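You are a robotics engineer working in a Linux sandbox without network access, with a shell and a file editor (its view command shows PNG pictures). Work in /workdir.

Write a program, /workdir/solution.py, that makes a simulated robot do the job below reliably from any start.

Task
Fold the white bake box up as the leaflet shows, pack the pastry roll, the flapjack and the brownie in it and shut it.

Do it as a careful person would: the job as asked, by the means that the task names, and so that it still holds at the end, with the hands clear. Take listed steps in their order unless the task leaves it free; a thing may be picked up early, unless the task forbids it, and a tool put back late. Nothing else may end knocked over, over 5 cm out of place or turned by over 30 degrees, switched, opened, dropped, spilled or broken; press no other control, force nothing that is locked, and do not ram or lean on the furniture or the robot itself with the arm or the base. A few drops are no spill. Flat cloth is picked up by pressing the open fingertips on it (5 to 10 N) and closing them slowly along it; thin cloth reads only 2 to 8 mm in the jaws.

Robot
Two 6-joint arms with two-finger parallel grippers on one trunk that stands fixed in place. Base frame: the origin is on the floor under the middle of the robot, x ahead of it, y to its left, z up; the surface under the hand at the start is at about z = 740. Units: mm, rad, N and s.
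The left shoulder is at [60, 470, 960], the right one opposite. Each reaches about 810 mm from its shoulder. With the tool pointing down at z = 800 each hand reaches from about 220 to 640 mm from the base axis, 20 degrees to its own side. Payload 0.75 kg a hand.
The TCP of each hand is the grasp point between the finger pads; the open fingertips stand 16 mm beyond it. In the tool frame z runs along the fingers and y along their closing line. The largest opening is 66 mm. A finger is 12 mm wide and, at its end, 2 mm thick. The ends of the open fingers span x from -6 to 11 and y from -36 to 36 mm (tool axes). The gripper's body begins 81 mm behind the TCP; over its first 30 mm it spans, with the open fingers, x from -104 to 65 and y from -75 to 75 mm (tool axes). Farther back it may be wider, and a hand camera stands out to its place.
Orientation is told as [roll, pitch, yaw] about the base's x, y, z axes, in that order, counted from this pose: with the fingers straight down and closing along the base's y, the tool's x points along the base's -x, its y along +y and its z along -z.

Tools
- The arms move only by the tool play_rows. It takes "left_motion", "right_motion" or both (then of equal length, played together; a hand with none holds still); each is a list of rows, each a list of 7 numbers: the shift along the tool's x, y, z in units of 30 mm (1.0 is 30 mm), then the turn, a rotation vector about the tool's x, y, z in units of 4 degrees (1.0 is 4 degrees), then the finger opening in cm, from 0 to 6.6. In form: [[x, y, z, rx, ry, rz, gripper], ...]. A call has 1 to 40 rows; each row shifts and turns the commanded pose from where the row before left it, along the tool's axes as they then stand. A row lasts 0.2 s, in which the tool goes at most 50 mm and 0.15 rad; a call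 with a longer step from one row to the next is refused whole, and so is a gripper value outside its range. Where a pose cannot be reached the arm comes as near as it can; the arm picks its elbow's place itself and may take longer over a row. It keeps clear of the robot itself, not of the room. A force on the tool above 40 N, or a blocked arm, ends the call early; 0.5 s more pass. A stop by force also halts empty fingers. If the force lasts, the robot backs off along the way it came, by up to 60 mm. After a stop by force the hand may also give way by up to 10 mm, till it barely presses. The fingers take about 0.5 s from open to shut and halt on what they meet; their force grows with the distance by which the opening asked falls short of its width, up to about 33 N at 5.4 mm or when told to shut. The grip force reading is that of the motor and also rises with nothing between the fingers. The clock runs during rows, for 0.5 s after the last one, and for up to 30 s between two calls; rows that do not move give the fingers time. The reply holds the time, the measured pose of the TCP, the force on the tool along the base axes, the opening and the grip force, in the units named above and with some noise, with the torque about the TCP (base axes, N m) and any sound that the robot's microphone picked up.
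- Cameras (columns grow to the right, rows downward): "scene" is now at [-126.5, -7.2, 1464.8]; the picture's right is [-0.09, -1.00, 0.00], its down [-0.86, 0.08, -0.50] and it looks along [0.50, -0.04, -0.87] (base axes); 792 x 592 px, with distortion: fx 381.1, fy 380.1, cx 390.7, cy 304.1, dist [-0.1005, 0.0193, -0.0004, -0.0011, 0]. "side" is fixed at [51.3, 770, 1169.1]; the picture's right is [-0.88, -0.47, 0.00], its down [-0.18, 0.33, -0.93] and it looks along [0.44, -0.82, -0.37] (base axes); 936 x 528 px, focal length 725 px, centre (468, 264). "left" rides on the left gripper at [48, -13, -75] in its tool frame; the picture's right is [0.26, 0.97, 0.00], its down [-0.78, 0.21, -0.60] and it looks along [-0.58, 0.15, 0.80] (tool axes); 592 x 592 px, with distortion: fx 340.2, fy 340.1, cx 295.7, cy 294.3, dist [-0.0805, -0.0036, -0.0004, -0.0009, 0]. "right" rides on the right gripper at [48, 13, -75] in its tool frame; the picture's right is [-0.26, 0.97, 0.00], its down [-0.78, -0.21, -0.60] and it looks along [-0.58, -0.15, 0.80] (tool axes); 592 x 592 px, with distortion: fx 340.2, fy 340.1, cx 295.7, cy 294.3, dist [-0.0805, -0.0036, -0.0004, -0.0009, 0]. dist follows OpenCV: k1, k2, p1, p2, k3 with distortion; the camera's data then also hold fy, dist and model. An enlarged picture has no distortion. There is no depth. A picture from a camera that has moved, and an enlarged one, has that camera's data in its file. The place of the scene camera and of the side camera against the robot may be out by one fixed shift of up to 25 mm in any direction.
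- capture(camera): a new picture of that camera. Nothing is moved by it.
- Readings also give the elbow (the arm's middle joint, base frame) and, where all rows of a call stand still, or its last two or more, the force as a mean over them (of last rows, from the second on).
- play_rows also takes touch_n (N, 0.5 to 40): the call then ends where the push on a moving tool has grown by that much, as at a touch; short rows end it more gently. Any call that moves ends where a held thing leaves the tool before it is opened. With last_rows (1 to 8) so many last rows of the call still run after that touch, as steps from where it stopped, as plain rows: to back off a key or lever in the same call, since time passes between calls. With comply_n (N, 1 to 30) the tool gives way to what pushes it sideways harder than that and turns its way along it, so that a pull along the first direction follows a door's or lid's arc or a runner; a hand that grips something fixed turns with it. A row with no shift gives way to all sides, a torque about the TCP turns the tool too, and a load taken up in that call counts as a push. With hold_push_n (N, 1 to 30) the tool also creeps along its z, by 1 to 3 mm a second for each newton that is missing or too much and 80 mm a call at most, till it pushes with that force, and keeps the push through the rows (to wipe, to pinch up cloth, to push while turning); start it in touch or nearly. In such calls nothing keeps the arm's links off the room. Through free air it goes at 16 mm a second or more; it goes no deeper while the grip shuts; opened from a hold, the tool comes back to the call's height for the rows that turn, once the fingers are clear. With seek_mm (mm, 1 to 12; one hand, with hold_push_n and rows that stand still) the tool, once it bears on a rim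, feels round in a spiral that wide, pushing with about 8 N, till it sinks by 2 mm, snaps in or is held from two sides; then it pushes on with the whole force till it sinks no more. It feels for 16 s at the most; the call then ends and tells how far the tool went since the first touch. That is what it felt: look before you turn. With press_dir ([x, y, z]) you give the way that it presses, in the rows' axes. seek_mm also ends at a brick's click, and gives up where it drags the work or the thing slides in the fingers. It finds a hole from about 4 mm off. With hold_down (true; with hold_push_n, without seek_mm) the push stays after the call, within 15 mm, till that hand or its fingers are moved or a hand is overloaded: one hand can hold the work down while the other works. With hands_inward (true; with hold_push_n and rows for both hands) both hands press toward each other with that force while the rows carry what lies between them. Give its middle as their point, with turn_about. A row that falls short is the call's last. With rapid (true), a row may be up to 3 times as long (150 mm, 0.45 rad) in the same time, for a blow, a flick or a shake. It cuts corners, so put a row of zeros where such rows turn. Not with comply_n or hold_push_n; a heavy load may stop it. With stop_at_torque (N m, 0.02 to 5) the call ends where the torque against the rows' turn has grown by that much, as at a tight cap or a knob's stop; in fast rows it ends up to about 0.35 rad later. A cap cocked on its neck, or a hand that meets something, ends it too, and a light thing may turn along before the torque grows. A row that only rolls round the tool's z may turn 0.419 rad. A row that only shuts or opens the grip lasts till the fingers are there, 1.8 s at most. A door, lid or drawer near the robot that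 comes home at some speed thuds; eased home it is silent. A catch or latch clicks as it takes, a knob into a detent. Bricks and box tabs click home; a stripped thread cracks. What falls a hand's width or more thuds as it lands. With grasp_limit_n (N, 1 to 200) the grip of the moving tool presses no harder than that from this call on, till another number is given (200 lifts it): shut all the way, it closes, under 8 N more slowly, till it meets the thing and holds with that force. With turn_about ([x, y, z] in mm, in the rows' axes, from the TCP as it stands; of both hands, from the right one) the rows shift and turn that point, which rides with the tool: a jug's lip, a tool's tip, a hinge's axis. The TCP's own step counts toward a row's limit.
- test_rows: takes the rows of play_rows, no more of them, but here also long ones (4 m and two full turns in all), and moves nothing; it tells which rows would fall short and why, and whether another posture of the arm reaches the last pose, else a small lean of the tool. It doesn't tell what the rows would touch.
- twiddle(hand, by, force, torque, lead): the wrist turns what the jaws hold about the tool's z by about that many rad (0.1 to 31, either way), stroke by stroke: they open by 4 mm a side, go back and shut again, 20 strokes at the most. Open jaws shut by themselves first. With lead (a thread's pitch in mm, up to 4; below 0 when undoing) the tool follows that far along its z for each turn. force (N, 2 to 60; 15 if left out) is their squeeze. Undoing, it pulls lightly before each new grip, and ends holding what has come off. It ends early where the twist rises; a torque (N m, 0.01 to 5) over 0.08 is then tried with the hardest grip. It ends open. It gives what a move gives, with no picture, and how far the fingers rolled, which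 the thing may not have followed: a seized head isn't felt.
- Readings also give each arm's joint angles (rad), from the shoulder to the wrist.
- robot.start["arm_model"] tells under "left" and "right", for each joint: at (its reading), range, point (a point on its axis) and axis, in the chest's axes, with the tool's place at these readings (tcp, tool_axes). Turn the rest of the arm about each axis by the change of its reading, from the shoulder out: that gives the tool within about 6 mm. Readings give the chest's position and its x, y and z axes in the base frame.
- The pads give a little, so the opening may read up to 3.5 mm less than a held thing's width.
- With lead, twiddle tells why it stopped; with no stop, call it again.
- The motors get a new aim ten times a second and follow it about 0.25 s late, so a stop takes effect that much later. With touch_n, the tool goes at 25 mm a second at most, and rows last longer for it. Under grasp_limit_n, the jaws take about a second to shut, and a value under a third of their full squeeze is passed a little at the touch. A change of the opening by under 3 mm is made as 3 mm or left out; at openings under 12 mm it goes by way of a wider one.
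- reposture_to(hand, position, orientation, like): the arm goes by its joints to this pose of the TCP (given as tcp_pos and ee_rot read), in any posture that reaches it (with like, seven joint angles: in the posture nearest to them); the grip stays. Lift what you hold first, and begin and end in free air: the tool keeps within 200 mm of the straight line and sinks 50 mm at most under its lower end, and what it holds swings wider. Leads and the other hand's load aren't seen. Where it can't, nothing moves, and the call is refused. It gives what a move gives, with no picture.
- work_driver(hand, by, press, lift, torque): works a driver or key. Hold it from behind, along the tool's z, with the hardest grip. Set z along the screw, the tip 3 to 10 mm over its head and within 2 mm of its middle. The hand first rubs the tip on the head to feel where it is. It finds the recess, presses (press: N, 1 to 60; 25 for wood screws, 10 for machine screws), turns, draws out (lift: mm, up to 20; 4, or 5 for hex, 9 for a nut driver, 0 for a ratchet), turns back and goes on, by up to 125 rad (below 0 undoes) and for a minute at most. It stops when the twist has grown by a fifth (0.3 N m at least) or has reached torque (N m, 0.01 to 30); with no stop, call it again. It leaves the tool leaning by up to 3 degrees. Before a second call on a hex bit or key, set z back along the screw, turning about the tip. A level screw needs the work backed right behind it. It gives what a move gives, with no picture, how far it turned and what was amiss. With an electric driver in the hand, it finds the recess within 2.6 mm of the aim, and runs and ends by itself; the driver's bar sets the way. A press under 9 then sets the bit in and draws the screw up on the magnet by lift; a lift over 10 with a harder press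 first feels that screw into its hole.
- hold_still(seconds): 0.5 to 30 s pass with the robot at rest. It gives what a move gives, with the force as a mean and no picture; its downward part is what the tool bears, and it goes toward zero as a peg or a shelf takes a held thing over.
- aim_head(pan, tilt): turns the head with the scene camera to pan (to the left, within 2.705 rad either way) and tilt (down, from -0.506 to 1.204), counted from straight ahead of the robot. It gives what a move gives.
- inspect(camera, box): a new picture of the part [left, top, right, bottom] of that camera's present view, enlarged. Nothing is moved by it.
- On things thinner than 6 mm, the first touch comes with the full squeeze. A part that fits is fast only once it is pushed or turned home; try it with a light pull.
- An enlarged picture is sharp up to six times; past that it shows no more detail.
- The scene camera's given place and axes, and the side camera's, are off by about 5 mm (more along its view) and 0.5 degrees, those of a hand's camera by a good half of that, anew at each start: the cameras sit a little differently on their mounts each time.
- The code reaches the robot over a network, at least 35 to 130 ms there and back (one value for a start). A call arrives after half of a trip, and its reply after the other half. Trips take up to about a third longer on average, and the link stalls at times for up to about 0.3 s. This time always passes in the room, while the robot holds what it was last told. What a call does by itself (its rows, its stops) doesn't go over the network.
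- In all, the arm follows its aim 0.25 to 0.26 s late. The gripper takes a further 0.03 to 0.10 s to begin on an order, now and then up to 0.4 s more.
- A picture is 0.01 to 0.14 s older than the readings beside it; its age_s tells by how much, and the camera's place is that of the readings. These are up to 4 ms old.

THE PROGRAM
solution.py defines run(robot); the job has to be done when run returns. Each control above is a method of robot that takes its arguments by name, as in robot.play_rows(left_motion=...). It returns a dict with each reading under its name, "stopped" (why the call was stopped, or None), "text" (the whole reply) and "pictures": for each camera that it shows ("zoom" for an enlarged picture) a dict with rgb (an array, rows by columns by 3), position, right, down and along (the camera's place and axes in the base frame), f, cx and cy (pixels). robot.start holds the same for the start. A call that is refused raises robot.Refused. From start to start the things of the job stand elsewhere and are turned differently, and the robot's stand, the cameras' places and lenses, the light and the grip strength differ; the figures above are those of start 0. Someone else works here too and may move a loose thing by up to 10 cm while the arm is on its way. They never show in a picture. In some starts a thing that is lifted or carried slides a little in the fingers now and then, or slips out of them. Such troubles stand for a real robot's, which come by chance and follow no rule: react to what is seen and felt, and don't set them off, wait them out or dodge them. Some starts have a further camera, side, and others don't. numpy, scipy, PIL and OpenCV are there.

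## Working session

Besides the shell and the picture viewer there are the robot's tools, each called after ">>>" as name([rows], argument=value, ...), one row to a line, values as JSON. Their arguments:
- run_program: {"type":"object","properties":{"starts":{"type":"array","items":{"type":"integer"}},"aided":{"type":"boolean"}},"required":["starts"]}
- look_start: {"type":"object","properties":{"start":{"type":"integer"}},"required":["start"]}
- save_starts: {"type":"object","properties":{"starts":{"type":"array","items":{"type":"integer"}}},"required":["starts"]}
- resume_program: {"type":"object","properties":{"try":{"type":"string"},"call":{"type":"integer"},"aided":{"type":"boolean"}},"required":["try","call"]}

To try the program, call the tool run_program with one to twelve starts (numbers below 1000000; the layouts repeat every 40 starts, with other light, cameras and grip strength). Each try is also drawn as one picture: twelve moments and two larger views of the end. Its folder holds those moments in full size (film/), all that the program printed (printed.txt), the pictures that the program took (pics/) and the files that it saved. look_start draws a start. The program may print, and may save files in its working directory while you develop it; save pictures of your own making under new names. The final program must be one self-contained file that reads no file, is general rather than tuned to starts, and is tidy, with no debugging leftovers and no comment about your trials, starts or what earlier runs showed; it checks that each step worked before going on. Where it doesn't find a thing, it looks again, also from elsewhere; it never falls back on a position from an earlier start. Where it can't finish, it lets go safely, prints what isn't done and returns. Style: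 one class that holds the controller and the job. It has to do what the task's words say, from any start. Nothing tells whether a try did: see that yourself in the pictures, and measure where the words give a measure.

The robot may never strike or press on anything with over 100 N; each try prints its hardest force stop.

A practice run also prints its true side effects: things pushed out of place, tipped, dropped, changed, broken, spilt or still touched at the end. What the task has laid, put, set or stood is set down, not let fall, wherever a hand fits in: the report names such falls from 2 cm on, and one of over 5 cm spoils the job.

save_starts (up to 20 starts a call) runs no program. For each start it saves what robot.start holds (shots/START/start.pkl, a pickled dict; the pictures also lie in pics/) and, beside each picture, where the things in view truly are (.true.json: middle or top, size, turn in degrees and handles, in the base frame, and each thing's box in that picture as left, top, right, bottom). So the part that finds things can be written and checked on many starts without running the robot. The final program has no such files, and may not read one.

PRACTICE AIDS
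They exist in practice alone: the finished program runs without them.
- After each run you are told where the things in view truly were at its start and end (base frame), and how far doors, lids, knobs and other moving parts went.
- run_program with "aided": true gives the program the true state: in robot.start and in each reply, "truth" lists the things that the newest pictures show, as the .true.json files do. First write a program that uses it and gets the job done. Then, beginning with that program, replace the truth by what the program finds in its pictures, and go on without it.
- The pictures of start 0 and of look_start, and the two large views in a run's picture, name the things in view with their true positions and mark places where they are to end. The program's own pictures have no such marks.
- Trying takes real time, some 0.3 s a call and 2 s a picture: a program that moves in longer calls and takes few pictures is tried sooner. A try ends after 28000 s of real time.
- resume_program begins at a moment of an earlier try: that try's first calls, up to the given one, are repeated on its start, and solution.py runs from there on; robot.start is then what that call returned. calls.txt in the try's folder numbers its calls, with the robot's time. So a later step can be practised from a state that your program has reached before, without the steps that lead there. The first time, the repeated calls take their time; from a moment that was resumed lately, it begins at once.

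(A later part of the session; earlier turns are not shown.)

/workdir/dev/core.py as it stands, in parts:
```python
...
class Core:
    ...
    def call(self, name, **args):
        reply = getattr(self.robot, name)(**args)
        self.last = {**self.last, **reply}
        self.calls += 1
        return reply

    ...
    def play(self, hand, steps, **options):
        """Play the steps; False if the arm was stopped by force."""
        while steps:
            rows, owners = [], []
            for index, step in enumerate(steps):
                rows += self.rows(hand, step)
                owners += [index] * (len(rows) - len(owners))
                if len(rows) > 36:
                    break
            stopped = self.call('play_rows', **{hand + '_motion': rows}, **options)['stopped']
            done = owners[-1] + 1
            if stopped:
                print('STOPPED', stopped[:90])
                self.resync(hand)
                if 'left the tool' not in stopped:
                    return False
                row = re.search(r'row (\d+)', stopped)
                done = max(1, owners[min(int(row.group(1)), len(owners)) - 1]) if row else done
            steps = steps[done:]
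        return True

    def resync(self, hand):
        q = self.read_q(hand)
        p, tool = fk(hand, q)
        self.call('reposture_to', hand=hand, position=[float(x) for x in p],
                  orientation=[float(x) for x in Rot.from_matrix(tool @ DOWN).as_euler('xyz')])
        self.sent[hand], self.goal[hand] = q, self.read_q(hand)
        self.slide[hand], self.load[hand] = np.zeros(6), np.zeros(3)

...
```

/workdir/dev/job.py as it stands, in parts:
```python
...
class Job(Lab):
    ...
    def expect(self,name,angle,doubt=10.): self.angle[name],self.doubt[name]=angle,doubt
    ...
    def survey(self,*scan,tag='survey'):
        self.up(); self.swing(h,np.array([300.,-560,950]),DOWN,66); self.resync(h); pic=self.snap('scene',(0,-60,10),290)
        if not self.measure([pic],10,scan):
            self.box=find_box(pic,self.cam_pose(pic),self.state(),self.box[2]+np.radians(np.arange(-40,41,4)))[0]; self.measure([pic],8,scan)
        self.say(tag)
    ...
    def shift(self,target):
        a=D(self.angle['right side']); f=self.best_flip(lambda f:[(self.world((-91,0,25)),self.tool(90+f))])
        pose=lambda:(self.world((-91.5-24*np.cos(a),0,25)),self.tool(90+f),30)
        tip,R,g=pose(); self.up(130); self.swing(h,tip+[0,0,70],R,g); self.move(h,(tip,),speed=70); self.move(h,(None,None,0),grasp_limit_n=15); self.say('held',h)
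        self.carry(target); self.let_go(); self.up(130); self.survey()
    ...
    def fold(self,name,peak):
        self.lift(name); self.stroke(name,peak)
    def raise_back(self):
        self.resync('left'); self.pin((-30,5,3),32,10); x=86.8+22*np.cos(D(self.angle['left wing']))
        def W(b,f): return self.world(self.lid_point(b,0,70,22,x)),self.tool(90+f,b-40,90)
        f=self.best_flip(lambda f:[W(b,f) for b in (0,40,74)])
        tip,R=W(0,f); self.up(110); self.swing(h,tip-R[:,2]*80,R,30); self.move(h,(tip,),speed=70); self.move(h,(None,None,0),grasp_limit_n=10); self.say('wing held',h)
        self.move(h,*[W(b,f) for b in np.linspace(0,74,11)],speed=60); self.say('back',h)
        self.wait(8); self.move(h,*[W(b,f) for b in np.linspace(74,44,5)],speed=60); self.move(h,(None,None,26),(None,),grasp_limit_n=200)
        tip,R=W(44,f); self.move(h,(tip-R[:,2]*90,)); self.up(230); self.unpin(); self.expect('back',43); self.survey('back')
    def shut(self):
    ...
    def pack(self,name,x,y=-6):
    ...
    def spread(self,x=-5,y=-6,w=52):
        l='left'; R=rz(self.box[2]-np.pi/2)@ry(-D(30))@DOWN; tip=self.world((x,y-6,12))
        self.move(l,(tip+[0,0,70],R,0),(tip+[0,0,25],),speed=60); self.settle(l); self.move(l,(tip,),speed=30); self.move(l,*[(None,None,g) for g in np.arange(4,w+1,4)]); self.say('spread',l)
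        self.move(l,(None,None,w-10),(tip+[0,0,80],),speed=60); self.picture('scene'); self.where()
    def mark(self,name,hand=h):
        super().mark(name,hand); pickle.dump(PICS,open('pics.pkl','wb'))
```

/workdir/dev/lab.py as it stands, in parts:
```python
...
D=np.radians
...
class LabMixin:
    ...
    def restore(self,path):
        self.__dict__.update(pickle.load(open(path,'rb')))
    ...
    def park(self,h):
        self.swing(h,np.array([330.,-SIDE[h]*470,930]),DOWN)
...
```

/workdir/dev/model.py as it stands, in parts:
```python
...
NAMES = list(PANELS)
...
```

```bash
cd /workdir; sed -n 1,330p dev/job.py
```

```text
from lab import *
from model import *
DN=np.array([0,0,-1.]); Z3=np.zeros(3); h='right'
TRUE={'front':'front wall','top':'wall top','inner':'inner wall','back':'back wall','lid':'lid','flap':'lid flap','left wing':'left lid wing','right wing':'right lid wing'}
ABBR={n:''.join(w[0] for w in n.split()).upper() if ' ' in n else n[:2] for n in NAMES}
SEEN=set(); SHOWN={}; PICS=[]
class Job(Lab):
    def __init__(self,robot):
        super().__init__(robot); self.angle={n:0. for n in NAMES[1:]}; self.doubt={n:0. for n in NAMES[1:]}; self.known={}
    def call(self,name,**a):
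        r=super().call(name,**a)
        for l in r.get('text','').split('\n'):
            k=re.sub(r'[-\d.]+','',l)[:40]
            if not re.match(r'(time|left_|right_|chest|head)',l) and (k not in SEEN or re.search('sound|heard|short|reach',l)): SEEN.add(k); print(f'  <{self.calls}>',l[:200])
        self.known.update(self.truth()); return r
    def tang(self,n):
        k='white bake box '+TRUE.get(n,n); t=self.truth().get(k); return np.nan if t is None else t['now']
    def say(self,tag,*hands):
        s=f'[{self.calls}] {tag}:'
        if 'white bake box' in self.truth():
            b=self.true_box(); d=self.box-b; s+=f" box {b[0]:.0f},{b[1]:.0f},{np.degrees(b[2]):.0f} t{self.truth()['white bake box']['tilt']} err {d[0]:.0f},{d[1]:.0f},{(np.degrees(d[2])+180)%360-180:.1f}"
        s+=' '+' '.join(f"{ABBR[n]}{self.tang(n):.0f}"+(f"({self.angle[n]:.0f})" if not abs(self.tang(n)-self.angle[n])<2.5 else '') for n in NAMES[1:] if abs(self.tang(n)-SHOWN.get(n,0))>1.5 or (tag=='survey' and abs(self.angle[n])>3))
        SHOWN.update({n:self.tang(n) for n in NAMES[1:] if abs(self.tang(n)-SHOWN.get(n,0))>1.5})
        for k in hands:
            p,R=self.pose(k); a,_=self.aim(k); B=rz(self.box[2])
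            s+=f" | tip {(B.T@(p-self.world([0,0,0]))).round()} e {(B.T@(p-a)).round()} w{self.last[k+'_opening']:.0f} g{self.last[k+'_finger_force']:.0f}"
        print(s)
    def op(self,hand=h): return self.last[hand+'_opening']
    def wait(self,s): self.call('hold_still',seconds=s)
    def up(self,z=75,hand=h):
        tip=self.aim(hand)[0]; self.move(hand,(np.r_[tip[:2],max(tip[2],TABLE+z)],None,None,Z3),speed=120)
    def state(self): return np.r_[self.box,list(self.angle.values())]
    def family(self,name): return [name]+[m for n in NAMES[1:] if PANELS[n][0]==name for m in self.family(n)]
    def expect(self,name,angle,doubt=10.): self.angle[name],self.doubt[name]=angle,doubt
    def measure(self,pics,slack=6.,scan=()):
        views=[(p,self.cam_pose(p)) for p in pics]; state=self.state(); before=state.copy()
        spread=np.r_[slack,slack,slack/130,list(self.doubt.values())]
        if scan:
            state[:3]=fit_box(views,state,spread)[0][:3]
            for name in scan:
                k=[2+INDEX[name]]; group=[INDEX[n] for n in self.family(name)]; tried=np.arange(0,121,2.)/len(k)
                sc=[sum(edge_score(p,c,np.where(np.isin(np.arange(len(state)),k),a,state),group) for p,c in views)-abs(a-state[k[0]])/40 for a in tried]
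                state[k]=tried[np.argmax(sc)]; spread[k]=4
        state,error,sought,found=fit_box(views,state,spread)
        PICS.append(dict(pics=[{k:v for k,v in p.items() if k not in('white','clear','smooth')} for p in pics],cams=[v[1] for v in views],before=before,after=state,spread=spread,truth=self.truth(),call=self.calls))
        good=found.sum()>max(25,0.45*sought.sum())
        if good:
            self.box=state[:3]
            for n,a,e in zip(NAMES[1:],state[3:],error[3:]): self.angle[n]=a; self.doubt[n]=min(self.doubt[n],max(2*e,2.))
        else: print('  poor fit',self.calls,found.sum(),sought.sum())
        return good
    def survey(self,*scan,tag='survey'):
        self.up(); self.swing(h,np.array([300.,-560,950]),DOWN,66); self.resync(h); pic=self.snap('scene',(0,-60,10),290)
        if not self.measure([pic],10,scan):
            self.box=find_box(pic,self.cam_pose(pic),self.state(),self.box[2]+np.radians(np.arange(-40,41,4)))[0]; self.measure([pic],8,scan)
        self.say(tag)
    def peek(self,*scan,hand=h):
        pic=self.picture(hand); return self.measure([pic],5,scan) or self.measure([pic],15,scan)
    def stand(self,pivot,azimuth,roll,w,grip=None,flip=0):
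        out=rz(self.box[2]+D(azimuth))@[np.cos(D(roll)),0,np.sin(D(roll))]
        return self.world(pivot)+out*w/2,self.tool(azimuth-90+flip,roll,azimuth+180),w if grip is None else grip
    def best_flip(self,poses,hand=h):
        def cost(f):
            q=None;c=0
            for p in poses(f):
                q=self.solve(hand,p[0],p[1],q)
                if q is None: return 1e9
                c=max(c,abs(q[5]))
            return c
        return min((0,180),key=cost)
    def hover(self,pose,*scan,high=72,hand=h):
        for _ in range(2):
            tip,R,g=pose()[:3]; self.up(high,hand); self.swing(hand,np.r_[tip[:2],max(TABLE+high+8,tip[2]+15)],R,g)
            if self.peek(*scan,hand=hand): return
            self.survey(*scan)
    def land(self,pose,press=7):
        tip,R,g=pose
        self.move(h,(np.r_[tip[:2],self.aim(h)[0][2]],R,g),(tip+[0,0,7],),speed=70); self.settle(h)
        self.move(h,(tip,),(None,None,None,press*DN),speed=20)
    def reach(self,pose,rolls,hand=h):
        q=self.goal[hand]; best=None
        for r in rolls:
            n=self.solve(hand,*pose(r)[:2],q)
            if n is None or (best is not None and np.abs(n-q).max()>0.25): break
            best,q=r,n
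        return best
    def hinge(self,name):
        _,at,way,shape=PANELS[name]; u=np.array([*way,0.]); L=54.8 if name=='top' else max((np.array(shape)-at)@way)
        return np.array([at[0],-210 if 'wing' in name else at[1],3.]),u,np.degrees(np.arctan2(u[1],u[0])),L
    def bent(self,name): return self.angle[name]+(self.angle['inner'] if name=='top' else 0)
    def tbent(self,name): return self.tang(name)+(self.tang('inner') if name=='top' else 0)
    def set_bent(self,name,a,doubt=10):
        self.expect(name,a,doubt)
    def lift(self,name,goal=34):
        """edge pinch cycles till the panel stands at the goal"""
        o,u,azimuth,L=self.hinge(name); scan=(); misses=0
        for attempt in range(6):
            def layout():
                a=self.bent(name); out=L*np.cos(D(a)); w0=min(66,out+19); gap=min(7.5,(w0-out)*0.5)
                return a,w0,gap,o+u*(out+gap-w0),-np.degrees(3/w0)+(0,-0.8,0.8)[misses%3]
            a,w0,gap,P,r0=layout()
            f=self.best_flip(lambda f:[self.stand(P,azimuth,r,w,flip=f) for r,w in((0,66),(25,50),(35,40))])
            S=lambda r,w,g=None:self.stand(P,azimuth,r,w,g,f)
            self.hover(lambda:S(r0,w0),*scan); scan=(name,); a,w0,gap,P,r0=layout(); U=rz(self.box[2])@u
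            if a>=goal: return f
            A=lambda:f" {self.tbent(name):.0f}/{self.op():.0f}/{self.last['right_finger_force']:.0f}"
            log=f'{name} est {a:.0f} true {self.tbent(name):.0f}'
            self.land(S(r0,w0),8); limit=(34 if name=="top" else 20) if a<6 else self.reach(lambda r:S(r,40),range(0,54,2))-2
            load=lambda r:(10.5+2*np.sin(D(r)))*DN-3*U
            self.move(h,S(r0,w0-gap,w0-gap-7),(None,),(None,None,None,9*DN-3*U),grasp_limit_n=8); log+=f' limit {limit} pinch'+A(); w=self.op()
            holds=lambda:self.last['right_finger_force']>2
            if holds():
                self.move(h,(*S(3,w,w-7),load(0)),S(7,w,w-7),spin=0.1 if a<6 else 0.2); log+=A(); r=7
                while holds() and r<limit:
                    r=min(r+15,limit); w=self.op(); self.move(h,(*S(r,w-2,w-9),load(r)),spin=0.22); log+=A()
                if holds(): self.wait(4)
                w=self.op(); self.set_bent(name,0.55*(a+1.2*r)-4)
                self.move(h,(*S(r/2,w,w-4),7*DN)); self.move(h,(None,None,w0),(None,),grasp_limit_n=200); self.move(h,(*S(0,w0),Z3))
            else:
                self.move(h,(None,None,w0,Z3),grasp_limit_n=200)
            misses+=self.bent(name)<6
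            print(log,'rest',A())
        raise RuntimeError('not lifted')
    def grab(self,name,f,s=13):
        o,u,azimuth,L=self.hinge(name); a=self.bent(name); r=float(np.clip(a-60,-24,0))
        def F(r,g=0): return self.stand(np.array([*o[:2],1.5])+(rz(D(azimuth))@[-np.sin(D(r)),0,np.cos(D(r))])*s,azimuth,r,0,g,f)
        self.F=F; w=min(60,L*np.cos(D(a))+14); A=o+u*(L*np.cos(D(a))+8)+[0,0,2]
        tip,R,_=self.stand(A-(u*np.cos(D(r))+EZ*np.sin(D(r)))*w,azimuth,r,w,flip=f)
        self.move(h,(np.r_[tip[:2],self.aim(h)[0][2]],R,w),(tip,),speed=70); self.say(f'astride {r:.0f}',h)
        self.move(h,F(r),(None,),(None,),speed=25,grasp_limit_n=15); self.say('shut',h)
        self.move(h,F(0)); self.say('upright',h)
    def overbend(self,top=54,hold=8):
        F=self.F; top=self.reach(F,range(0,top+1,2))
        self.move(h,*[F(r) for r in np.linspace(0,top,5)[1:]],spin=0.35); self.say(f'over {top}',h); self.wait(hold)
        self.move(h,F(top/2),F(0))
    def let_go(self):
        self.move(h,(None,None,30),(None,),grasp_limit_n=200); self.up()
    def carry(self,target):
        tip,R=self.aim(h); local=rz(self.box[2]).T@(tip-self.world(Z3)); Rl=rz(self.box[2]).T@R
        self.move(h,(self.world(local,target),rz(target[2])@Rl),speed=80,spin=0.3); self.box=np.array(target,float); self.say('carried',h)
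    def side(self,s,target=None):
        name='left side' if s>0 else 'right side'
        self.grab(name,self.lift(name))
        if target is not None: self.carry(target)
        self.overbend(); self.let_go(); self.expect(name,80); self.expect(name[:-4]+'front ear',0,2); self.expect(name[:-4]+'back ear',0,2); self.survey(name)
    def leaning(self,hand,tip,lean,spin=0):
        d=SHOULDER[hand]-tip; az=np.arctan2(d[1],d[0])
        return rz(az+np.pi)@ry(-D(lean))@rz(D(spin))@DOWN
    def pin(self,at,lean=33,press=9):
        l='left'; tip=self.world(at); R=self.leaning(l,tip,lean)
        self.up(75,l); self.swing(l,tip+[0,0,75],R,0); self.move(l,(tip+[0,0,9],)); self.settle(l)
        self.move(l,(tip+[0,0,2],),(None,None,None,press*DN),speed=20,grasp_limit_n=10); self.say('pin',l)
    def unpin(self,park=True):
        l='left'; self.move(l,(None,None,None,Z3)); self.up(90,l)
        if park: self.park(l)
    def ear(self,sx,sy,top=153):
        n=('left' if sx>0 else 'right'); name=n+(' front' if sy>0 else ' back')+' ear'
        def E(b,side,f,g=None):
            a=D(side); u=np.array([sx*np.cos(a),0,np.sin(a)]); m=np.array([-sx*np.sin(a),0,np.cos(a)])
            e=np.cos(D(b))*np.array([0,sy,0])+np.sin(D(b))*m
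            return self.world(np.array([sx*91.5,sy*70.7,1.5])+u*34+e*36),self.tool(-90*sy+sx*sy*b+f),g
        a=self.angle[name]; f=self.best_flip(lambda f:[E(b,88,f) for b in np.linspace(a,top,6)])
        self.hover(lambda:E(a,self.angle[n+' side'],f,24))
        self.move(h,(np.r_[E(a,self.angle[n+' side'],f)[0][:2],self.aim(h)[0][2]],),E(a,self.angle[n+' side'],f),speed=70)
        self.move(h,(None,None,0),grasp_limit_n=5); self.say(f'ear {sx} {sy}',h)
        self.move(h,*[E(b,92,f) for b in np.linspace(a,top,11)[1:]]); self.say('top',h); self.wait(8)
        self.move(h,*[E(b,90,f) for b in np.linspace(top,92,5)[1:]]); self.move(h,(None,None,16),grasp_limit_n=200); self.up(); self.expect(name,90,5); self.say('rest')
    def inner_point(self,phi,top,inner,d,off=0.,x=0.):
        v=lambda a:np.array([0,np.cos(D(a)),np.sin(D(a))])
        return np.array([x,74,1.5])+51.2*v(phi)+6.7*v(phi+top)+d*v(phi+top+inner)+off*v(phi+top+inner-90)
    def raise_front(self):
        l='left'; self.lift('top',20); top=self.angle['top']; self.say('survey')
        f=self.best_flip(lambda f:[self.stand((0,0,3),90,30,0,flip=f)])
        pose=lambda:self.stand((0,2,3),90,30,0,flip=f)
        self.hover(pose); self.land(pose(),10); self.say('pinned',h)
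        def P(phi,top,d,off,lean,down=0):
            tip=self.world(self.inner_point(phi,top,0,d,off,-30)-down*EZ); return tip,self.leaning(l,tip,lean)
        tip,R=P(0,top,48,0,35,12); back=rz(self.box[2])@EY
        self.up(75,l); self.swing(l,tip+back*14+60*EZ,R,0); self.move(l,(tip+back*14,)); self.settle(l); self.say('behind',l)
        for p in ((0,top+4,48,0,35,12),(3,42,48,0,35,12),(15,45,48,0,36,12),(30,45,40,1.5,39,3),(45,45,37,1.5,43),(60,42,37,1.5,47),(75,40,37,1.5,51),(90,36,37,1.5,54),(97,34,37,1.5,55)):
            self.move(l,P(*p),speed=40,grasp_limit_n=10); self.say(f'{np.round(p[:2])}',l)
        self.snap('side',(0,70,50),130); self.wait(8)
        self.move(l,P(75,30,37,1.5,51),P(50,20,37,10,45),speed=60); self.up(130,l); self.park(l)
        self.move(h,(None,None,None,Z3)); self.say('rest'); self.expect('front',53,8); self.expect('top',28,8); self.up(130); self.survey()
    def anchor(self,y=-100):
        pose=lambda:(self.world((0,y,3)),self.tool(90+f,25,-90),56)
        f=0; f=self.best_flip(lambda g:[(pose()[0],self.tool(90+g,25,-90))])
        tip,R,g=pose(); self.up(130); self.swing(h,tip+[0,0,110],R,g); self.land(pose(),10); self.say('anchored',h)
    def shift(self,target):
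        a=D(self.angle['right side']); f=self.best_flip(lambda f:[(self.world((-91,0,25)),self.tool(90+f))])
        pose=lambda:(self.world((-91.5-24*np.cos(a),0,25)),self.tool(90+f),30)
        tip,R,g=pose(); self.up(130); self.swing(h,tip+[0,0,70],R,g); self.move(h,(tip,),speed=70); self.move(h,(None,None,0),grasp_limit_n=15); self.say('held',h)
        self.carry(target); self.let_go(); self.up(130); self.survey()
    def fold_over(self):
        l='left'; self.anchor(); phi,top=self.angle['front'],self.angle['top']
        def S(phi,top,inner,d=34,roll=0,w=0,off=1.5,g=None):
            R=rz(self.box[2])@ry(-D(22))@rx(-D(roll))@DOWN
            return self.world(self.inner_point(phi,top,inner,d,off+1.2,-15))+R[:,1]*w/2,R,w if g is None else g
        tip,R,g=S(phi,top,0,35,42,0,14); self.resync(l); self.swing(l,tip+[0,0,70],R,g); self.move(l,(tip,)); self.settle(l)
        for p,load in (((phi,top,0,35,42),0),((70,top+9,0,35,32),0),((90,top+19,0,35,20),1),((91,70,0,35,8,48),3),((91,90,0,35,0,53),4),((90,96,16,35,0,52),4),((90,97,34,36,0,44),4),((90,97,50,37,0,34),4),((90,97,58,38,0,28),2)):
            self.move(l,(*S(*p),load*DN),speed=40,grasp_limit_n=200); self.say(f'{np.round(p[:3])}',l)
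        self.snap('side',(0,50,30),130)
        self.move(l,(*S(90,90,90,36,0,10,0.3,0),Z3),(None,),(None,),speed=30); self.say('squeezed',l); self.snap('side',(0,50,30),130)
        self.wait(3); self.say('waited',l)
        self.move(l,(self.aim(l)[0]+[0,0,5],None,None,-4*DN),speed=20); self.say('pulled',l); self.move(l,(self.aim(l)[0]-[0,0,5],None,None,4*DN),speed=20); self.say('pushed',l)
        self.move(l,(None,None,24,Z3),(None,)); self.say('open',l)
        self.up(120,l); self.park(l); self.move(h,(None,None,None,Z3)); self.up(120)
        for n in ('front','top','inner'): self.expect(n,90,3)
        self.survey()
    def crease(self,name):
        self.grab(name,self.lift(name)); self.overbend(); self.let_go(); self.expect(name,80); self.survey(name)
    def flatten(self,name,hold=8):
        o,u,azimuth,L=self.hinge(name); o=np.r_[o[:2],1.5]; a0=self.angle[name]
        f=self.best_flip(lambda f:[(self.world(o),self.tool(azimuth-90+f,l,azimuth)) for l in (0,30)])
        def P(a,r,lean,off=2.8): return self.world(o+(u*np.cos(D(a))+EZ*np.sin(D(a)))*r+(u*np.sin(D(a))-EZ*np.cos(D(a)))*off),self.tool(azimuth-90+f,lean,azimuth),0
        tip,R,g=P(a0,L-7,32,10); self.up(100); self.swing(h,tip+[0,0,50],R,g); self.move(h,(tip,),speed=70); self.settle(h)
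        for a,r,lean,load in ((a0,L-7,32,0),(105,L-11,26,1),(125,L-14,18,2),(150,L-16,8,4),(176,L-16,0,8)):
            self.move(h,(*P(a,r,lean),load*DN),speed=30); self.say(f'flatten {a:.0f}',h)
        self.wait(hold); self.say('held',h); self.move(h,(*P(150,L-16,8),Z3),P(120,L-16,18),P(95,L-12,26,8),speed=40); self.up(100); self.expect(name,100); self.wait(5); self.say('rest')
    def lid_point(self,back,lid,r,depth=0.,x=0.):
        v=lambda a:np.array([0,-np.cos(D(a)),np.sin(D(a))])
        return np.array([x,-74,1.5])+51*v(back)+r*v(back+lid)+depth*v(back+lid+90)
    def stroke(self,name,peak,hold=8):
        o,u,azimuth,L=self.hinge(name)
        def edge(a): return -L*np.cos(D(a))-1.5*np.sin(D(a)),L*np.sin(D(a))-1.5*np.cos(D(a))-1.5
        def layout():
            a0=self.angle[name]; x,z=edge(a0); return a0,min(L+3,np.sqrt(63.5**2-z*z)+x)
        def at(a,most):
            x,z=edge(a); far=np.hypot(p-x,z); slope=np.degrees(np.arctan2(z,p-x)); roll=min(most,slope-np.degrees(np.arcsin(min(14/far,1))))
            by_edge=far*(np.cos(D(slope-roll))-0.095*np.sin(D(slope-roll))); by_tip=(p*np.sin(D(a))+1.5+1.5*np.cos(D(a)))/max(np.sin(D(a-roll)),0.1)
            return roll,by_edge if a<roll+85 else by_tip
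        a0,p=layout(); f=self.best_flip(lambda f:[self.stand(o-u*p,azimuth,r,w,flip=f) for r,w in((10,66),(30,50),(40,30))])
        S=lambda r,w,g=None:self.stand(o-u*p,azimuth,r,w,g,f)
        self.hover(lambda:S(0,66),name); a0,p=layout(); r0,w0=at(a0,45); w0=min(66,w0+6)
        self.land(S(r0,w0),9); most=self.reach(lambda r:S(r,25),range(int(r0),47,2))-1; U=rz(self.box[2])@u
        log=f'{name} stroke est {a0:.0f} true {self.tang(name):.0f} p {p:.0f} most {most}'
        for a in [*np.arange(a0+12,peak-8,20),peak]:
            r,w=at(a,most); self.move(h,(*S(r,w,w-1),(11+3*(a>110))*DN-2*U),spin=0.25,speed=20,grasp_limit_n=200); log+=f" [{a:.0f} r{r:.0f} w{w:.0f}: {self.tang(name):.0f}/{self.op():.0f}/{self.last['right_finger_force']:.0f}]"
        self.say(log,h); self.wait(hold); rest=0.59*peak; r,w=at(rest,most); w=min(66,w+7)
        self.move(h,(*S(r,w),6*DN),speed=30); self.move(h,(None,None,None,Z3)); self.up(); self.expect(name,rest,6); self.say('rest')
    def fold(self,name,peak):
        self.lift(name); self.stroke(name,peak)
    def raise_back(self):
        self.resync('left'); self.pin((-30,5,3),32,10); x=86.8+22*np.cos(D(self.angle['left wing']))
        def W(b,f): return self.world(self.lid_point(b,0,70,22,x)),self.tool(90+f,b-40,90)
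        f=self.best_flip(lambda f:[W(b,f) for b in (0,40,74)])
        tip,R=W(0,f); self.up(110); self.swing(h,tip-R[:,2]*80,R,30); self.move(h,(tip,),speed=70); self.move(h,(None,None,0),grasp_limit_n=10); self.say('wing held',h)
        self.move(h,*[W(b,f) for b in np.linspace(0,74,11)],speed=60); self.say('back',h)
        self.wait(8); self.move(h,*[W(b,f) for b in np.linspace(74,44,5)],speed=60); self.move(h,(None,None,26),(None,),grasp_limit_n=200)
        tip,R=W(44,f); self.move(h,(tip-R[:,2]*90,)); self.up(230); self.unpin(); self.expect('back',43); self.survey('back')
    def shut(self):
        b0=self.angle['back']; l='left'; back=rz(self.box[2])@EY; f0=self.angle['flap']
        stop=self.world((0,81,40)); R=self.tool(-90,48,90)
        self.resync(l); self.swing(l,stop+back*25+50*EZ,R,40); self.move(l,(stop+back*12,),(stop,),speed=50); self.settle(l); self.say('stop',l)
        def S(b,lid,r,lean,off=3): return self.world(self.lid_point(b,lid,r,-off)),self.tool(270,lean,-90),50
        def F(lid,f,d,off=4.5):
            a=D(lid+f-90); return (self.world(self.lid_point(90,lid,138.2)+d*np.array([0,np.cos(a),-np.sin(a)])+off*np.array([0,np.sin(a),np.cos(a)])),)
        tip,R,g=S(b0,0,118,min(70,115-b0),22); self.swing(h,tip+rz(self.box[2])@[0,-60,40],R,g); self.move(h,(tip,)); self.settle(h)
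        for p in ((b0,0,118,min(70,115-b0)),(70,0,114,55),(90,0,110,48),(90,12,106,46),(90,25,102,44),(90,48,98,42),(90,58,96,42)):
            self.move(h,(*S(*p),(p[1]>40)*2*DN),speed=50); self.say(f'shut {p[0]:.0f} {p[1]}',h)
        self.move(l,(stop+back*25,),(F(58,f0,27,18)[0]+back*15,),F(58,f0,27,12)); self.settle(l); self.snap('scene',(0,30,70),150)
        for f in np.linspace(f0,106,4):
            self.move(l,F(58,f,27),speed=30); self.say(f'flap {f:.0f}',l)
        self.snap('scene',(0,30,70),150)
        for lid in (63,68,72,76):
            self.move(l,F(lid,106,26),speed=30); self.move(h,(*S(90,lid,96,42),1*DN),speed=30); self.say(f'lid {lid}',l,h)
        self.snap('scene',(0,30,70),150)
        self.move(l,(self.aim(l)[0]+back*25+10*EZ,),speed=40); self.say('L off'); self.move(l,(self.aim(l)[0]+back*40+50*EZ,)); self.park(l)
        for p in ((90,82,98,30),(90,91,100,20)):
            self.move(h,(*S(*p),5*DN),speed=30); self.say(f'shut {p[0]:.0f} {p[1]}',h)
        self.move(h,(None,None,None,8*DN)); self.say('pressed',h); self.wait(10); self.move(h,(None,None,None,Z3)); self.up(200); self.say('released'); self.wait(10); self.say('later')
        self.swing(h,np.array([300.,-560,950]),DOWN,66); self.snap('scene',(0,0,40),150); self.say('end')
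    def pack(self,name,x,y=-6):
        l='left'; self.picture('scene'); t=self.known[name]; c=np.array(t['centre'],float); size=t['size']; a=D(t['yaw'])
        def tool(a,roll=0): return rz(a+np.pi)@ry(-D(30))@rx(D(roll))@DOWN
        far=lambda a:np.linalg.norm(c-216*tool(a)[:,2]-SHOULDER[l])
        a=min((a,a+np.pi),key=far); R=tool(a); down=(size[2]/2-9)/np.cos(D(30)); tip=c+R[:,2]*down
        self.up(100,l); self.swing(l,tip+[0,0,60],R,min(66,size[1]+20)); self.move(l,(tip+[0,0,30],)); self.settle(l); self.picture(l); self.move(l,(tip,),speed=40)
        self.move(l,(None,None,0),grasp_limit_n=5); self.say('grip '+name,l); w=self.op(l)
        self.move(l,(tip+[0,0,75],),speed=60); self.say('lifted',l); print(self.last['left_contact_force'])
        R=tool(self.box[2]+np.pi/2); tip=self.world((x,y,3+size[2]/2))+R[:,2]*down
        self.swing(l,tip+[0,0,75],R); self.move(l,(tip+[0,0,30],),speed=50); self.settle(l); self.move(l,(tip,),speed=25); self.say('down',l)
        self.move(l,(None,None,w+9),(None,)); self.move(l,(tip+[0,0,80],),speed=50); self.picture('scene'); self.where()
    def where(self):
        print('   ',[(n[:2],(rz(self.true_box()[2]).T@(np.array(t['centre'])-self.world(Z3,self.true_box()))).round().tolist(),round(t['yaw']-np.degrees(self.box[2])),t['tilt']) for n,t in self.truth().items() if n in('pastry roll','flapjack','brownie')] if 'white bake box' in self.truth() else 'no box')
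    def spread(self,x=-5,y=-6,w=52):
        l='left'; R=rz(self.box[2]-np.pi/2)@ry(-D(30))@DOWN; tip=self.world((x,y-6,12))
        self.move(l,(tip+[0,0,70],R,0),(tip+[0,0,25],),speed=60); self.settle(l); self.move(l,(tip,),speed=30); self.move(l,*[(None,None,g) for g in np.arange(4,w+1,4)]); self.say('spread',l)
        self.move(l,(None,None,w-10),(tip+[0,0,80],),speed=60); self.picture('scene'); self.where()
    def mark(self,name,hand=h):
        super().mark(name,hand); pickle.dump(PICS,open('pics.pkl','wb'))
```

View /workdir/v/leaf.png

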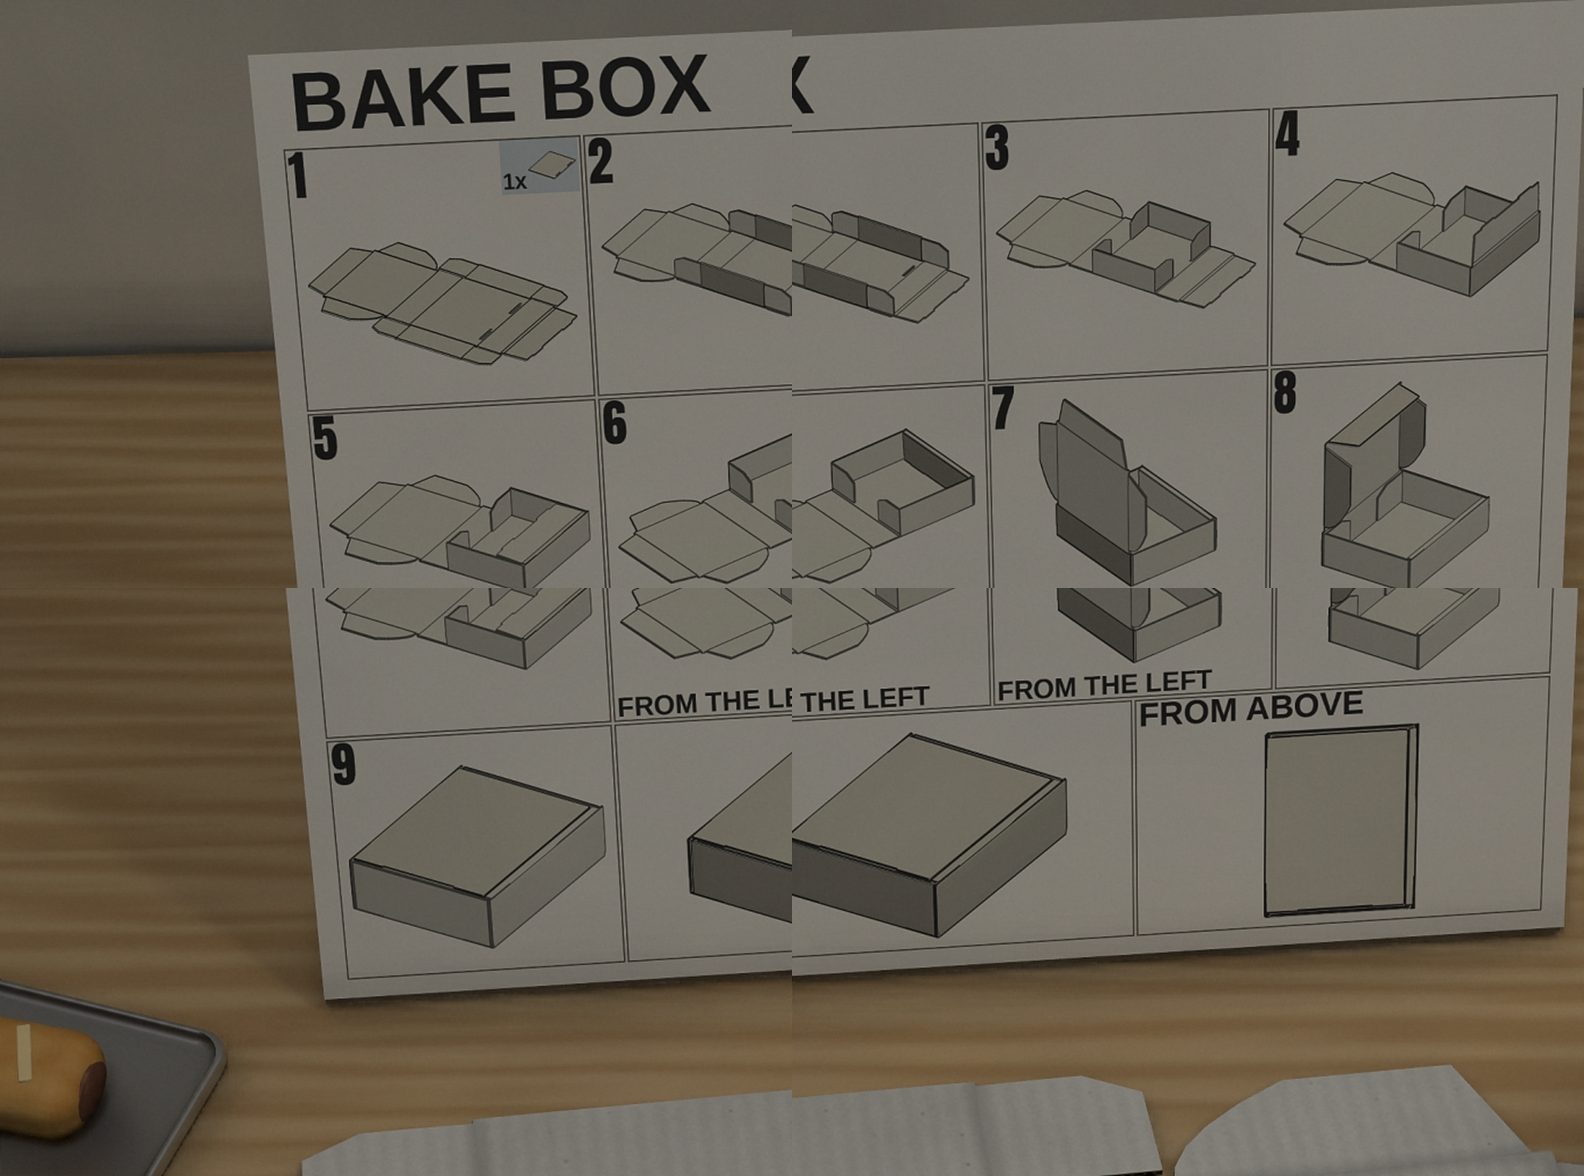

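View /workdir/start0/pics/000_scene.png

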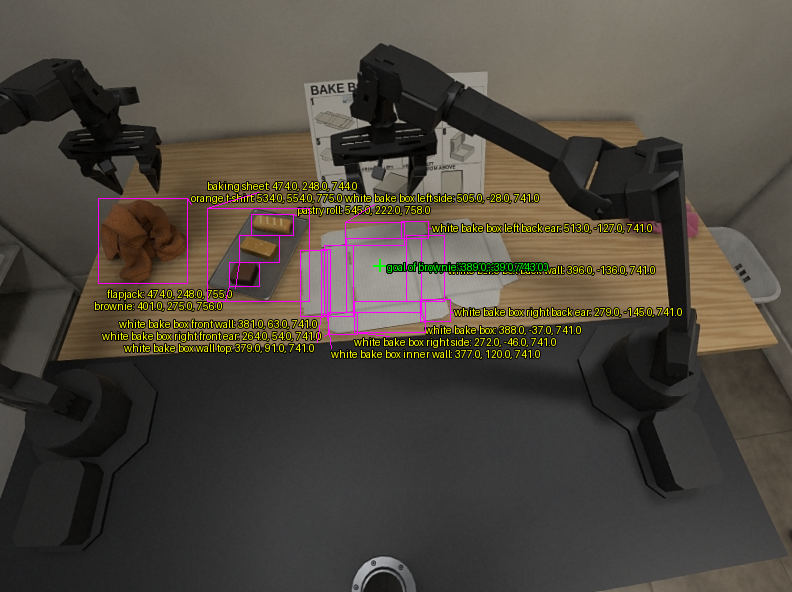

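```bash
cd /workdir; cat dev/m2.py dev/lay.py; cat shots/16/pics/000_scene.true.json | head -c 5000; ls shots/16 shots/16/pics
```

```text
import sys,glob,numpy as np,cv2
from PIL import Image
run=sorted(glob.glob(f'/workdir/runs/{sys.argv[1]}*'))[-1]; cols=int(sys.argv[2]); w=int(sys.argv[3]); sel=sys.argv[4] if len(sys.argv)>4 else ':'
fs=[f for f in sorted(glob.glob(run+'/pics/*zoom*.png'),key=lambda f:int(f.split('/')[-1].split('_')[0]))]
fs=eval(f'fs[{sel}]'); ims=[]
for f in fs:
    im=np.array(Image.open(f).convert('RGB')); im=(255*np.clip(im/np.percentile(im,99.5),0,1)**0.6).astype(np.uint8)
    im=cv2.resize(im,(w,w*im.shape[0]//im.shape[1]),interpolation=cv2.INTER_AREA); cv2.putText(im,f.split('/')[-1][:3],(3,14),0,.45,(255,0,0),1); ims.append(im)
H=max(i.shape[0] for i in ims); ims=[np.pad(i,((0,H-i.shape[0]),(0,0),(0,0))) for i in ims]
while len(ims)%cols: ims.append(ims[0]*0)
Image.fromarray(np.vstack([np.hstack(ims[i:i+cols]) for i in range(0,len(ims),cols)])).save('/workdir/v/a.png'); print(len(fs))
import json,glob,numpy as np,sys,pickle
sys.path.insert(0,'/workdir/dev')
from core import *
from PIL import Image
def truth(s):
    T={}
    for f in sorted(glob.glob(f'/workdir/shots/{s}/pics/*.true.json')):
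        for t in json.load(open(f))['things']: T.setdefault(t['name'],t)
    return T
def boxpose(T):
    b=T['white bake box']; c=np.array(b['centre'][:2])
    ref={'right side':(-91.5,0),'left side':(91.5,0),'front wall':(0,74),'back wall':(0,-74)}
    A=[(0,0)];B=[c]
    for k,v in ref.items():
        if 'white bake box '+k in T: A.append(v);B.append(T['white bake box '+k]['pivot'][:2])
    A=np.array(A,float);B=np.array(B,float); a=A-A.mean(0); bb=B-B.mean(0)
    yaw=np.arctan2((a[:,0]*bb[:,1]-a[:,1]*bb[:,0]).sum(),(a*bb).sum())
    return np.array([*(B.mean(0)-rz(yaw)[:2,:2]@A.mean(0)),yaw])
if __name__=='__main__':
  tiles=[]
  for s in range(40):
    T=truth(s); st=pickle.load(open(f'/workdir/shots/{s}/start.pkl','rb')); p=st['pictures']['scene']
    k=5.; X,Y=np.meshgrid(np.arange(950,100,-k),np.arange(600,-900,-k),indexing='ij')
    uv=project(p,np.stack([X,Y,X*0+740],-1),*told_pose(p)); im=sample(p['rgb'],uv); im=(255*np.clip(im/np.percentile(im,99.5),0,1)**0.7).astype(np.uint8)
    px=lambda x,y:(int((600-y)/k),int((950-x)/k))
    for h in HANDS: cv2.circle(im,px(*SHOULDER[h][:2]),int(700/k),(255,0,0),1)
    cv2.putText(im,str(s),(3,14),0,.5,(255,255,0),2); tiles.append(im)
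  Image.fromarray(np.vstack([np.hstack(tiles[i:i+5]) for i in range(0,40,5)])).save('/workdir/v/a.png')
{"time_s": 0.0, "things": [{"name": "white bake box", "centre": [400.0, -53.0, 741.0], "size": [183.0, 148.0, 3.0], "yaw": -178.0, "tilt": 0, "foot_top_z": [740.0, 743.0], "box": [456, 316, 541, 409]}, {"name": "pastry roll", "centre": [580.0, 286.0, 758.0], "size": [100.0, 40.0, 28.0], "yaw": -76.0, "tilt": 0, "foot_top_z": [744.0, 772.0], "box": [346, 249, 390, 267]}, {"name": "white bake box inside", "top": [400.0, -55.0, 743.0], "size": [156.0, 111.0], "yaw": -178.0}, {"name": "flapjack", "centre": [506.0, 273.0, 755.0], "size": [85.0, 38.0, 22.0], "yaw": -85.0, "tilt": 0, "foot_top_z": [744.0, 766.0], "box": [342, 270, 383, 294]}, {"name": "brownie", "centre": [429.0, 260.0, 756.0], "size": [52.0, 48.0, 24.0], "yaw": -72.0, "tilt": 0, "foot_top_z": [744.0, 768.0], "box": [343, 297, 369, 320]}, {"name": "white bake box right side", "centre": [283.0, -56.0, 741.0], "moves": "turns", "axis": [-0.03, 1.0, 0.0], "pivot": [308.0, -56.0, 741.0], "now": 0.0, "shut_open": [90.0, 0.0], "box": [452, 389, 534, 434]}, {"name": "white bake box back wall", "centre": [403.0, -153.0, 741.0], "moves": "turns", "axis": [-1.0, -0.03, 0.0], "pivot": [402.0, -127.0, 741.0], "now": -0.0, "shut_open": [90.0, 0.0], "box": [535, 331, 566, 414]}, {"name": "white bake box right back ear", "centre": [286.0, -156.0, 741.0], "handles": [[291.0, -178.0, 741.0]], "moves": "turns", "axis": [-1.0, -0.03, 0.0], "pivot": [284.0, -127.0, 741.0], "now": 0.0, "shut_open": [90.0, 0.0], "box": [531, 408, 566, 437]}, {"name": "white bake box front wall", "centre": [397.0, 47.0, 741.0], "moves": "turns", "axis": [1.0, 0.03, 0.0], "pivot": [398.0, 21.0, 741.0], "now": -0.0, "shut_open": [90.0, 0.0], "box": [429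, 311, 471, 390]}, {"name": "white bake box right front ear", "centre": [280.0, 43.0, 741.0], "handles": [[284.0, 66.0, 741.0]], "moves": "turns", "axis": [1.0, 0.03, 0.0], "pivot": [280.0, 14.0, 741.0], "now": -0.0, "shut_open": [90.0, 0.0], "box": [422, 384, 458, 413]}, {"name": "white bake box wall top", "centre": [396.0, 75.0, 741.0], "moves": "turns", "axis": [1.0, 0.03, 0.0], "pivot": [396.0, 72.0, 741.0], "now": -0.0, "shut_open": [90.0, 0.0], "box": [426, 312, 447, 382]}, {"name": "white bake box left side", "centre": [517.0, -50.0, 741.0], "moves": "turns", "axis": [0.03, -1.0, 0.0], "pivot": [491.0, -51.0, 741.0], "now": 0.0, "shut_open": [90.0, 0.0], "box": [472, 299, 541, 331]}, {"name": "white bake box inner wall", "centre": [396.0, 104.0, 741.0], "handles": [[395.0, 121.0, 741.0]], "moves": "turns", "axis": [1.0, 0.03, 0.0], "pivot": [396.0, 79.0, 741.0], "now": -0.0, "shut_open": [90.0, 0.0], "box": [402, 308, 444, 381]}, {"name": "baking sheet", "centre": [506.0, 273.0, 744.0], "size": [160.0, 250.0, 8.0], "yaw": -80.0, "tilt": 0, "foot_top_z": [740.0, 748.0], "box": [316, 245, 404, 333]}, {"name": "white bake box left back ear", "centre": [520.0, -149.0, 741.0], "handles": [[510.0, -171.0, 741.0]], "moves": "turns", "axis": [-1.0, -0.03, 0.0], "pivot": [520.0, -121.0, 741.0], "now": 0.0, "shut_open": [90.0, 0.0], "box": [540, 313, 568, 335]}, {"name": "white bake box lid", "centre": [405.0, -247.0, 741.0], "moves": "turns", "axis": [-1.0, -0.03, 0.0], "pivot": [403.0, -178.0, 741.0], "now": 0.0, "shut_open": [90.0, 0.0], "box": [562, 337, 640, 431]}]}shots/16:
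pics
start.pkl

shots/16/pics:
000_left.json
000_left.png
000_left.true.json
000_right.json
000_right.png
000_right.true.json
000_scene.json
000_scene.png
000_scene.true.json
000_side.json
000_side.png
000_side.true.json
```

```bash
cd /workdir; python - <<'E'
import re
s=open('dev/core.py').read()
s=s.replace("""            stopped = self.call('play_rows', **{hand + '_motion': rows}, **options)['stopped']
            done = owners[-1] + 1
""","""            reply = self.call('play_rows', **{hand + '_motion': rows}, **options)
            stopped, done = reply['stopped'], owners[-1] + 1
            if not stopped and 'out of reach' in reply['text']:
                self.resync(hand)
""")
open('dev/core.py','w').write(s)
E
cat > solution.py <<'E'
import sys; sys.path.insert(0,'/workdir/dev')
from job import *
def run(robot):
    j=Job(robot); j.restore('/workdir/runs/038_start16/g.pkl')
    for n in NAMES[1:]:
        if j.angle[n]>60: j.expect(n,90,1.5)
    j.shift((392,-165,0))
    j.fold('right wing',155); j.fold('left wing',155); j.mark('h'); j.fold('flap',108); j.survey(); j.mark('i')
    j.shift((360,-135,D(20))); j.raise_back(); j.mark('k')
    j.pack('flapjack',-40); j.pack('brownie',35); j.spread(); j.pack('pastry roll',-5); j.park('left'); j.survey(); j.mark('l')
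    j.shut(); j.mark('m')
E
```

```text
(no output)
```

>>> resume_program(try="038", call=468, aided=true)

```text
refused: try: one of 032_start16, 033_start16, 034_start16, 035_start16, 036_start16, 037_start16, 038_start16, 039_start16, 040_start16, 041_start16, 042_start16, 043_start16
```

>>> resume_program(try="038_start16", call=468, aided=true)

```text
start 16: the program crashed; ended at 1537 s after 254 calls; force stops 0; side effects: none; picture: runs/044_start16/film.png
truly, at the start (base frame, mm): white bake box middle [400.0, -53.0, 741.0], turned -178.0 degrees; pastry roll middle [580.0, 286.0, 758.0], turned -76.0 degrees; white bake box inside top [400.0, -55.0, 743.0], turned -178.0 degrees; flapjack middle [506.0, 273.0, 755.0], turned -85.0 degrees; brownie middle [429.0, 260.0, 756.0], turned -72.0 degrees; white bake box right side middle [283.0, -56.0, 741.0], turned to 0.0 degrees (shut 90.0, open 0.0); white bake box back wall middle [403.0, -153.0, 741.0], turned to -0.0 degrees (shut 90.0, open 0.0); white bake box right back ear middle [286.0, -156.0, 741.0], turned to 0.0 degrees (shut 90.0, open 0.0); white bake box front wall middle [397.0, 47.0, 741.0], turned to -0.0 degrees (shut 90.0, open 0.0); white bake box right front ear middle [280.0, 43.0, 741.0], turned to -0.0 degrees (shut 90.0, open 0.0); white bake box wall top middle [396.0, 75.0, 741.0], turned to -0.0 degrees (shut 90.0, open 0.0); white bake box left side middle [517.0, -50.0, 741.0], turned to 0.0 degrees (shut 90.0, open 0.0); white bake box inner wall middle [396.0, 104.0, 741.0], turned to -0.0 degrees (shut 90.0, open 0.0); baking sheet middle [506.0, 273.0, 744.0], turned -80.0 degrees; white bake box left back ear middle [520.0, -149.0, 741.0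], turned to 0.0 degrees (shut 90.0, open 0.0); white bake box lid middle [405.0, -247.0, 741.0], turned to 0.0 degrees (shut 90.0, open 0.0)
truly, at the end (base frame, mm): white bake box middle [363.0, -110.0, 742.0], turned 176.0 degrees; pastry roll middle [580.0, 286.0, 758.0], turned -76.0 degrees; white bake box inside top [363.0, -112.0, 743.0], turned 176.0 degrees; flapjack middle [506.0, 273.0, 755.0], turned -85.0 degrees; brownie middle [429.0, 260.0, 756.0], turned -72.0 degrees; white bake box lid flap middle [345.0, -391.0, 752.0], turned to 29.4 degrees (shut 90.0, open 0.0); white bake box lid middle [351.0, -304.0, 741.0], turned to 0.0 degrees (shut 90.0, open 0.0); white bake box left lid wing middle [453.0, -313.0, 754.0], turned to 38.7 degrees (shut 90.0, open 0.0); white bake box right lid wing middle [264.0, -301.0, 761.0], turned to 89.6 degrees (shut 90.0, open 0.0); white bake box back wall middle [357.0, -209.0, 742.0], turned to -0.0 degrees (shut 90.0, open 0.0); white bake box left back ear middle [422.0, -185.0, 767.0], turned to 89.4 degrees (shut 90.0, open 0.0); white bake box right back ear middle [296.0, -177.0, 767.0], turned to 89.0 degrees (shut 90.0, open 0.0); orange t-shirt middle [534.0, 604.0, 775.0], its own corners (two of the hem, then the upper outer ends) [[594.0, 628.0, 741.0], [543.0, 581.0, 741.0], [428.0, 615.0, 741.0], [510.0, 643.0, 741.0]], the middle of its top edge [518.0, 625.0, 817.0], 17% lying open; white bake box left side middle [455.0, -116.0, 767.0], turned to 89.6 degrees (shut 90.0, open 0.0); white bake box right side middle [272.0, -104.0, 767.0], turned to 89.6 degrees (shut 90.0, open 0.0); baking sheet middle [506.0, 273.0, 744.0], turned -80.0 degrees
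truly, parts that move: white bake box right side turns from 90 (shut) to 0 (open) degrees: 0 at the start, 0 to 89.7 on the way, 89.6 at the end; white bake box back wall turns from 90 (shut) to 0 (open) degrees: -0 at the start, -0.2 to -0 on the way, -0 at the end; white bake box right back ear turns from 90 (shut) to 0 (open) degrees: 0 at the start, 0 to 89.5 on the way, 89 at the end; white bake box front wall turns from 90 (shut) to 0 (open) degrees: -0 at the start, -0 to 89.5 on the way, 89.5 at the end; white bake box right front ear turns from 90 (shut) to 0 (open) degrees: -0 at the start, -0 to 89.6 on the way, 89.6 at the end; white bake box wall top turns from 90 (shut) to 0 (open) degrees: -0 at the start, -0 to 94 on the way, 93.8 at the end; white bake box left side turns from 90 (shut) to 0 (open) degrees: 0 at the start, 0 to 89.7 on the way, 89.6 at the end; white bake box inner wall turns from 90 (shut) to 0 (open) degrees: -0 at the start, -0 to 85.4 on the way, 85.4 at the end
ED stopped in row 5 (right hand): the held thing left the tool; the commanded pose is now the
[540] right wing stroke est 40 true 41 p 25 most 45 [52 r18 w58: 50/57/0] [72 r30 w52: 69/51/1] [92 r42 w45: 90/44/0] [112 r45 w33: 113/31/0] [132 r45 w19: 136/16/0] [155 r45 w11: 157/9/7]: box 401,-158,1 t0 err 4,-1,0.5 RFE90 RW157(40) | tip [ -71. -210.    6.] e [-5.  0. -1.] w9 g7
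[544] rest: box 409,-157,1 t0 err -5,-2,0.6 RW90
left wing est 0 true 1 limit 20 pinch 0/55/5 11/50/8 28/49/5 rest  13/62/0
left wing est 11 true 13 limit 24 pinch 13/54/8 25/54/6 46/51/6 48/50/6 rest  25/61/0
left wing est 20 true 25 limit 24 pinch 25/49/5 38/47/5 58/43/6 61/42/6 rest  33/59/0
left wing est 28 true 33 limit 24 pinch 36/45/5 56/39/0 rest  33/56/0
left wing est 30 true 33 limit 24 pinch 33/43/5 51/38/5 78/29/0 rest  39/56/0
  poor fit 616 68 157
  poor fit 616 52 152
[621] survey: box 382,-152,-3 t0 err -1,-1,-0.1 frnan(89) tonan(90) innan(90) LSnan(89) LFEnan(90) LBE90 LW39(30) RSnan(90) RFEnan(90) RBE89 RW90
[637] left wing stroke est 38 true 39 p 24 most 22 [50 r16 w58: 51/56/0] [70 r22 w50: 57/48/0] [90 r22 w37: 48/37/4] [110 r22 w24: 54/28/14] [130 r22 w20: 56/26/21] [155 r22 w14: 57/25/29]: box 360,-148,-5 t0 err 22,-5,1.7 LFE90 LW57(38) | tip [  77. -211.   16.] e [ 8. -1. 11.] w25 g29
[641] rest: box 360,-149,-5 t0 err 22,-4,1.5 LW39(91)
saved h at call 642
flap est 0 true 0 limit 20 pinch 1/53/8 13/52/7 29/51/8 rest  13/62/0
flap est -0 true 13 limit 20 pinch 13/60/6 13/54/0 rest  10/61/0
flap est 0 true 10 limit 20 pinch 10/56/7 10/49/0 rest  10/61/0
flap est 0 true 10 limit 20 pinch 10/51/8 21/51/6 38/49/6 rest  18/61/0
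flap est 2 true 18 limit 20 pinch 18/50/8 31/49/9 48/47/6 rest  25/61/0
flap est 0 true 25 limit 20 pinch 25/48/5 37/47/8 55/44/8 rest  29/62/0
Traceback (most recent call last):
  File "solution.py", line 8, in run
    j.fold('right wing',155); j.fold('left wing',155); j.mark('h'); j.fold('flap',108); j.survey(); j.mark('i')
                                                                    ~~~~~~^^^^^^^^^^^^
  File "/workdir/dev/job.py", line 242, in fold
    self.lift(name); self.stroke(name,peak)
    ~~~~~~~~~^^^^^^
  File "/workdir/dev/job.py", line 123, in lift
    raise RuntimeError('not lifted')
RuntimeError: not lifted
```

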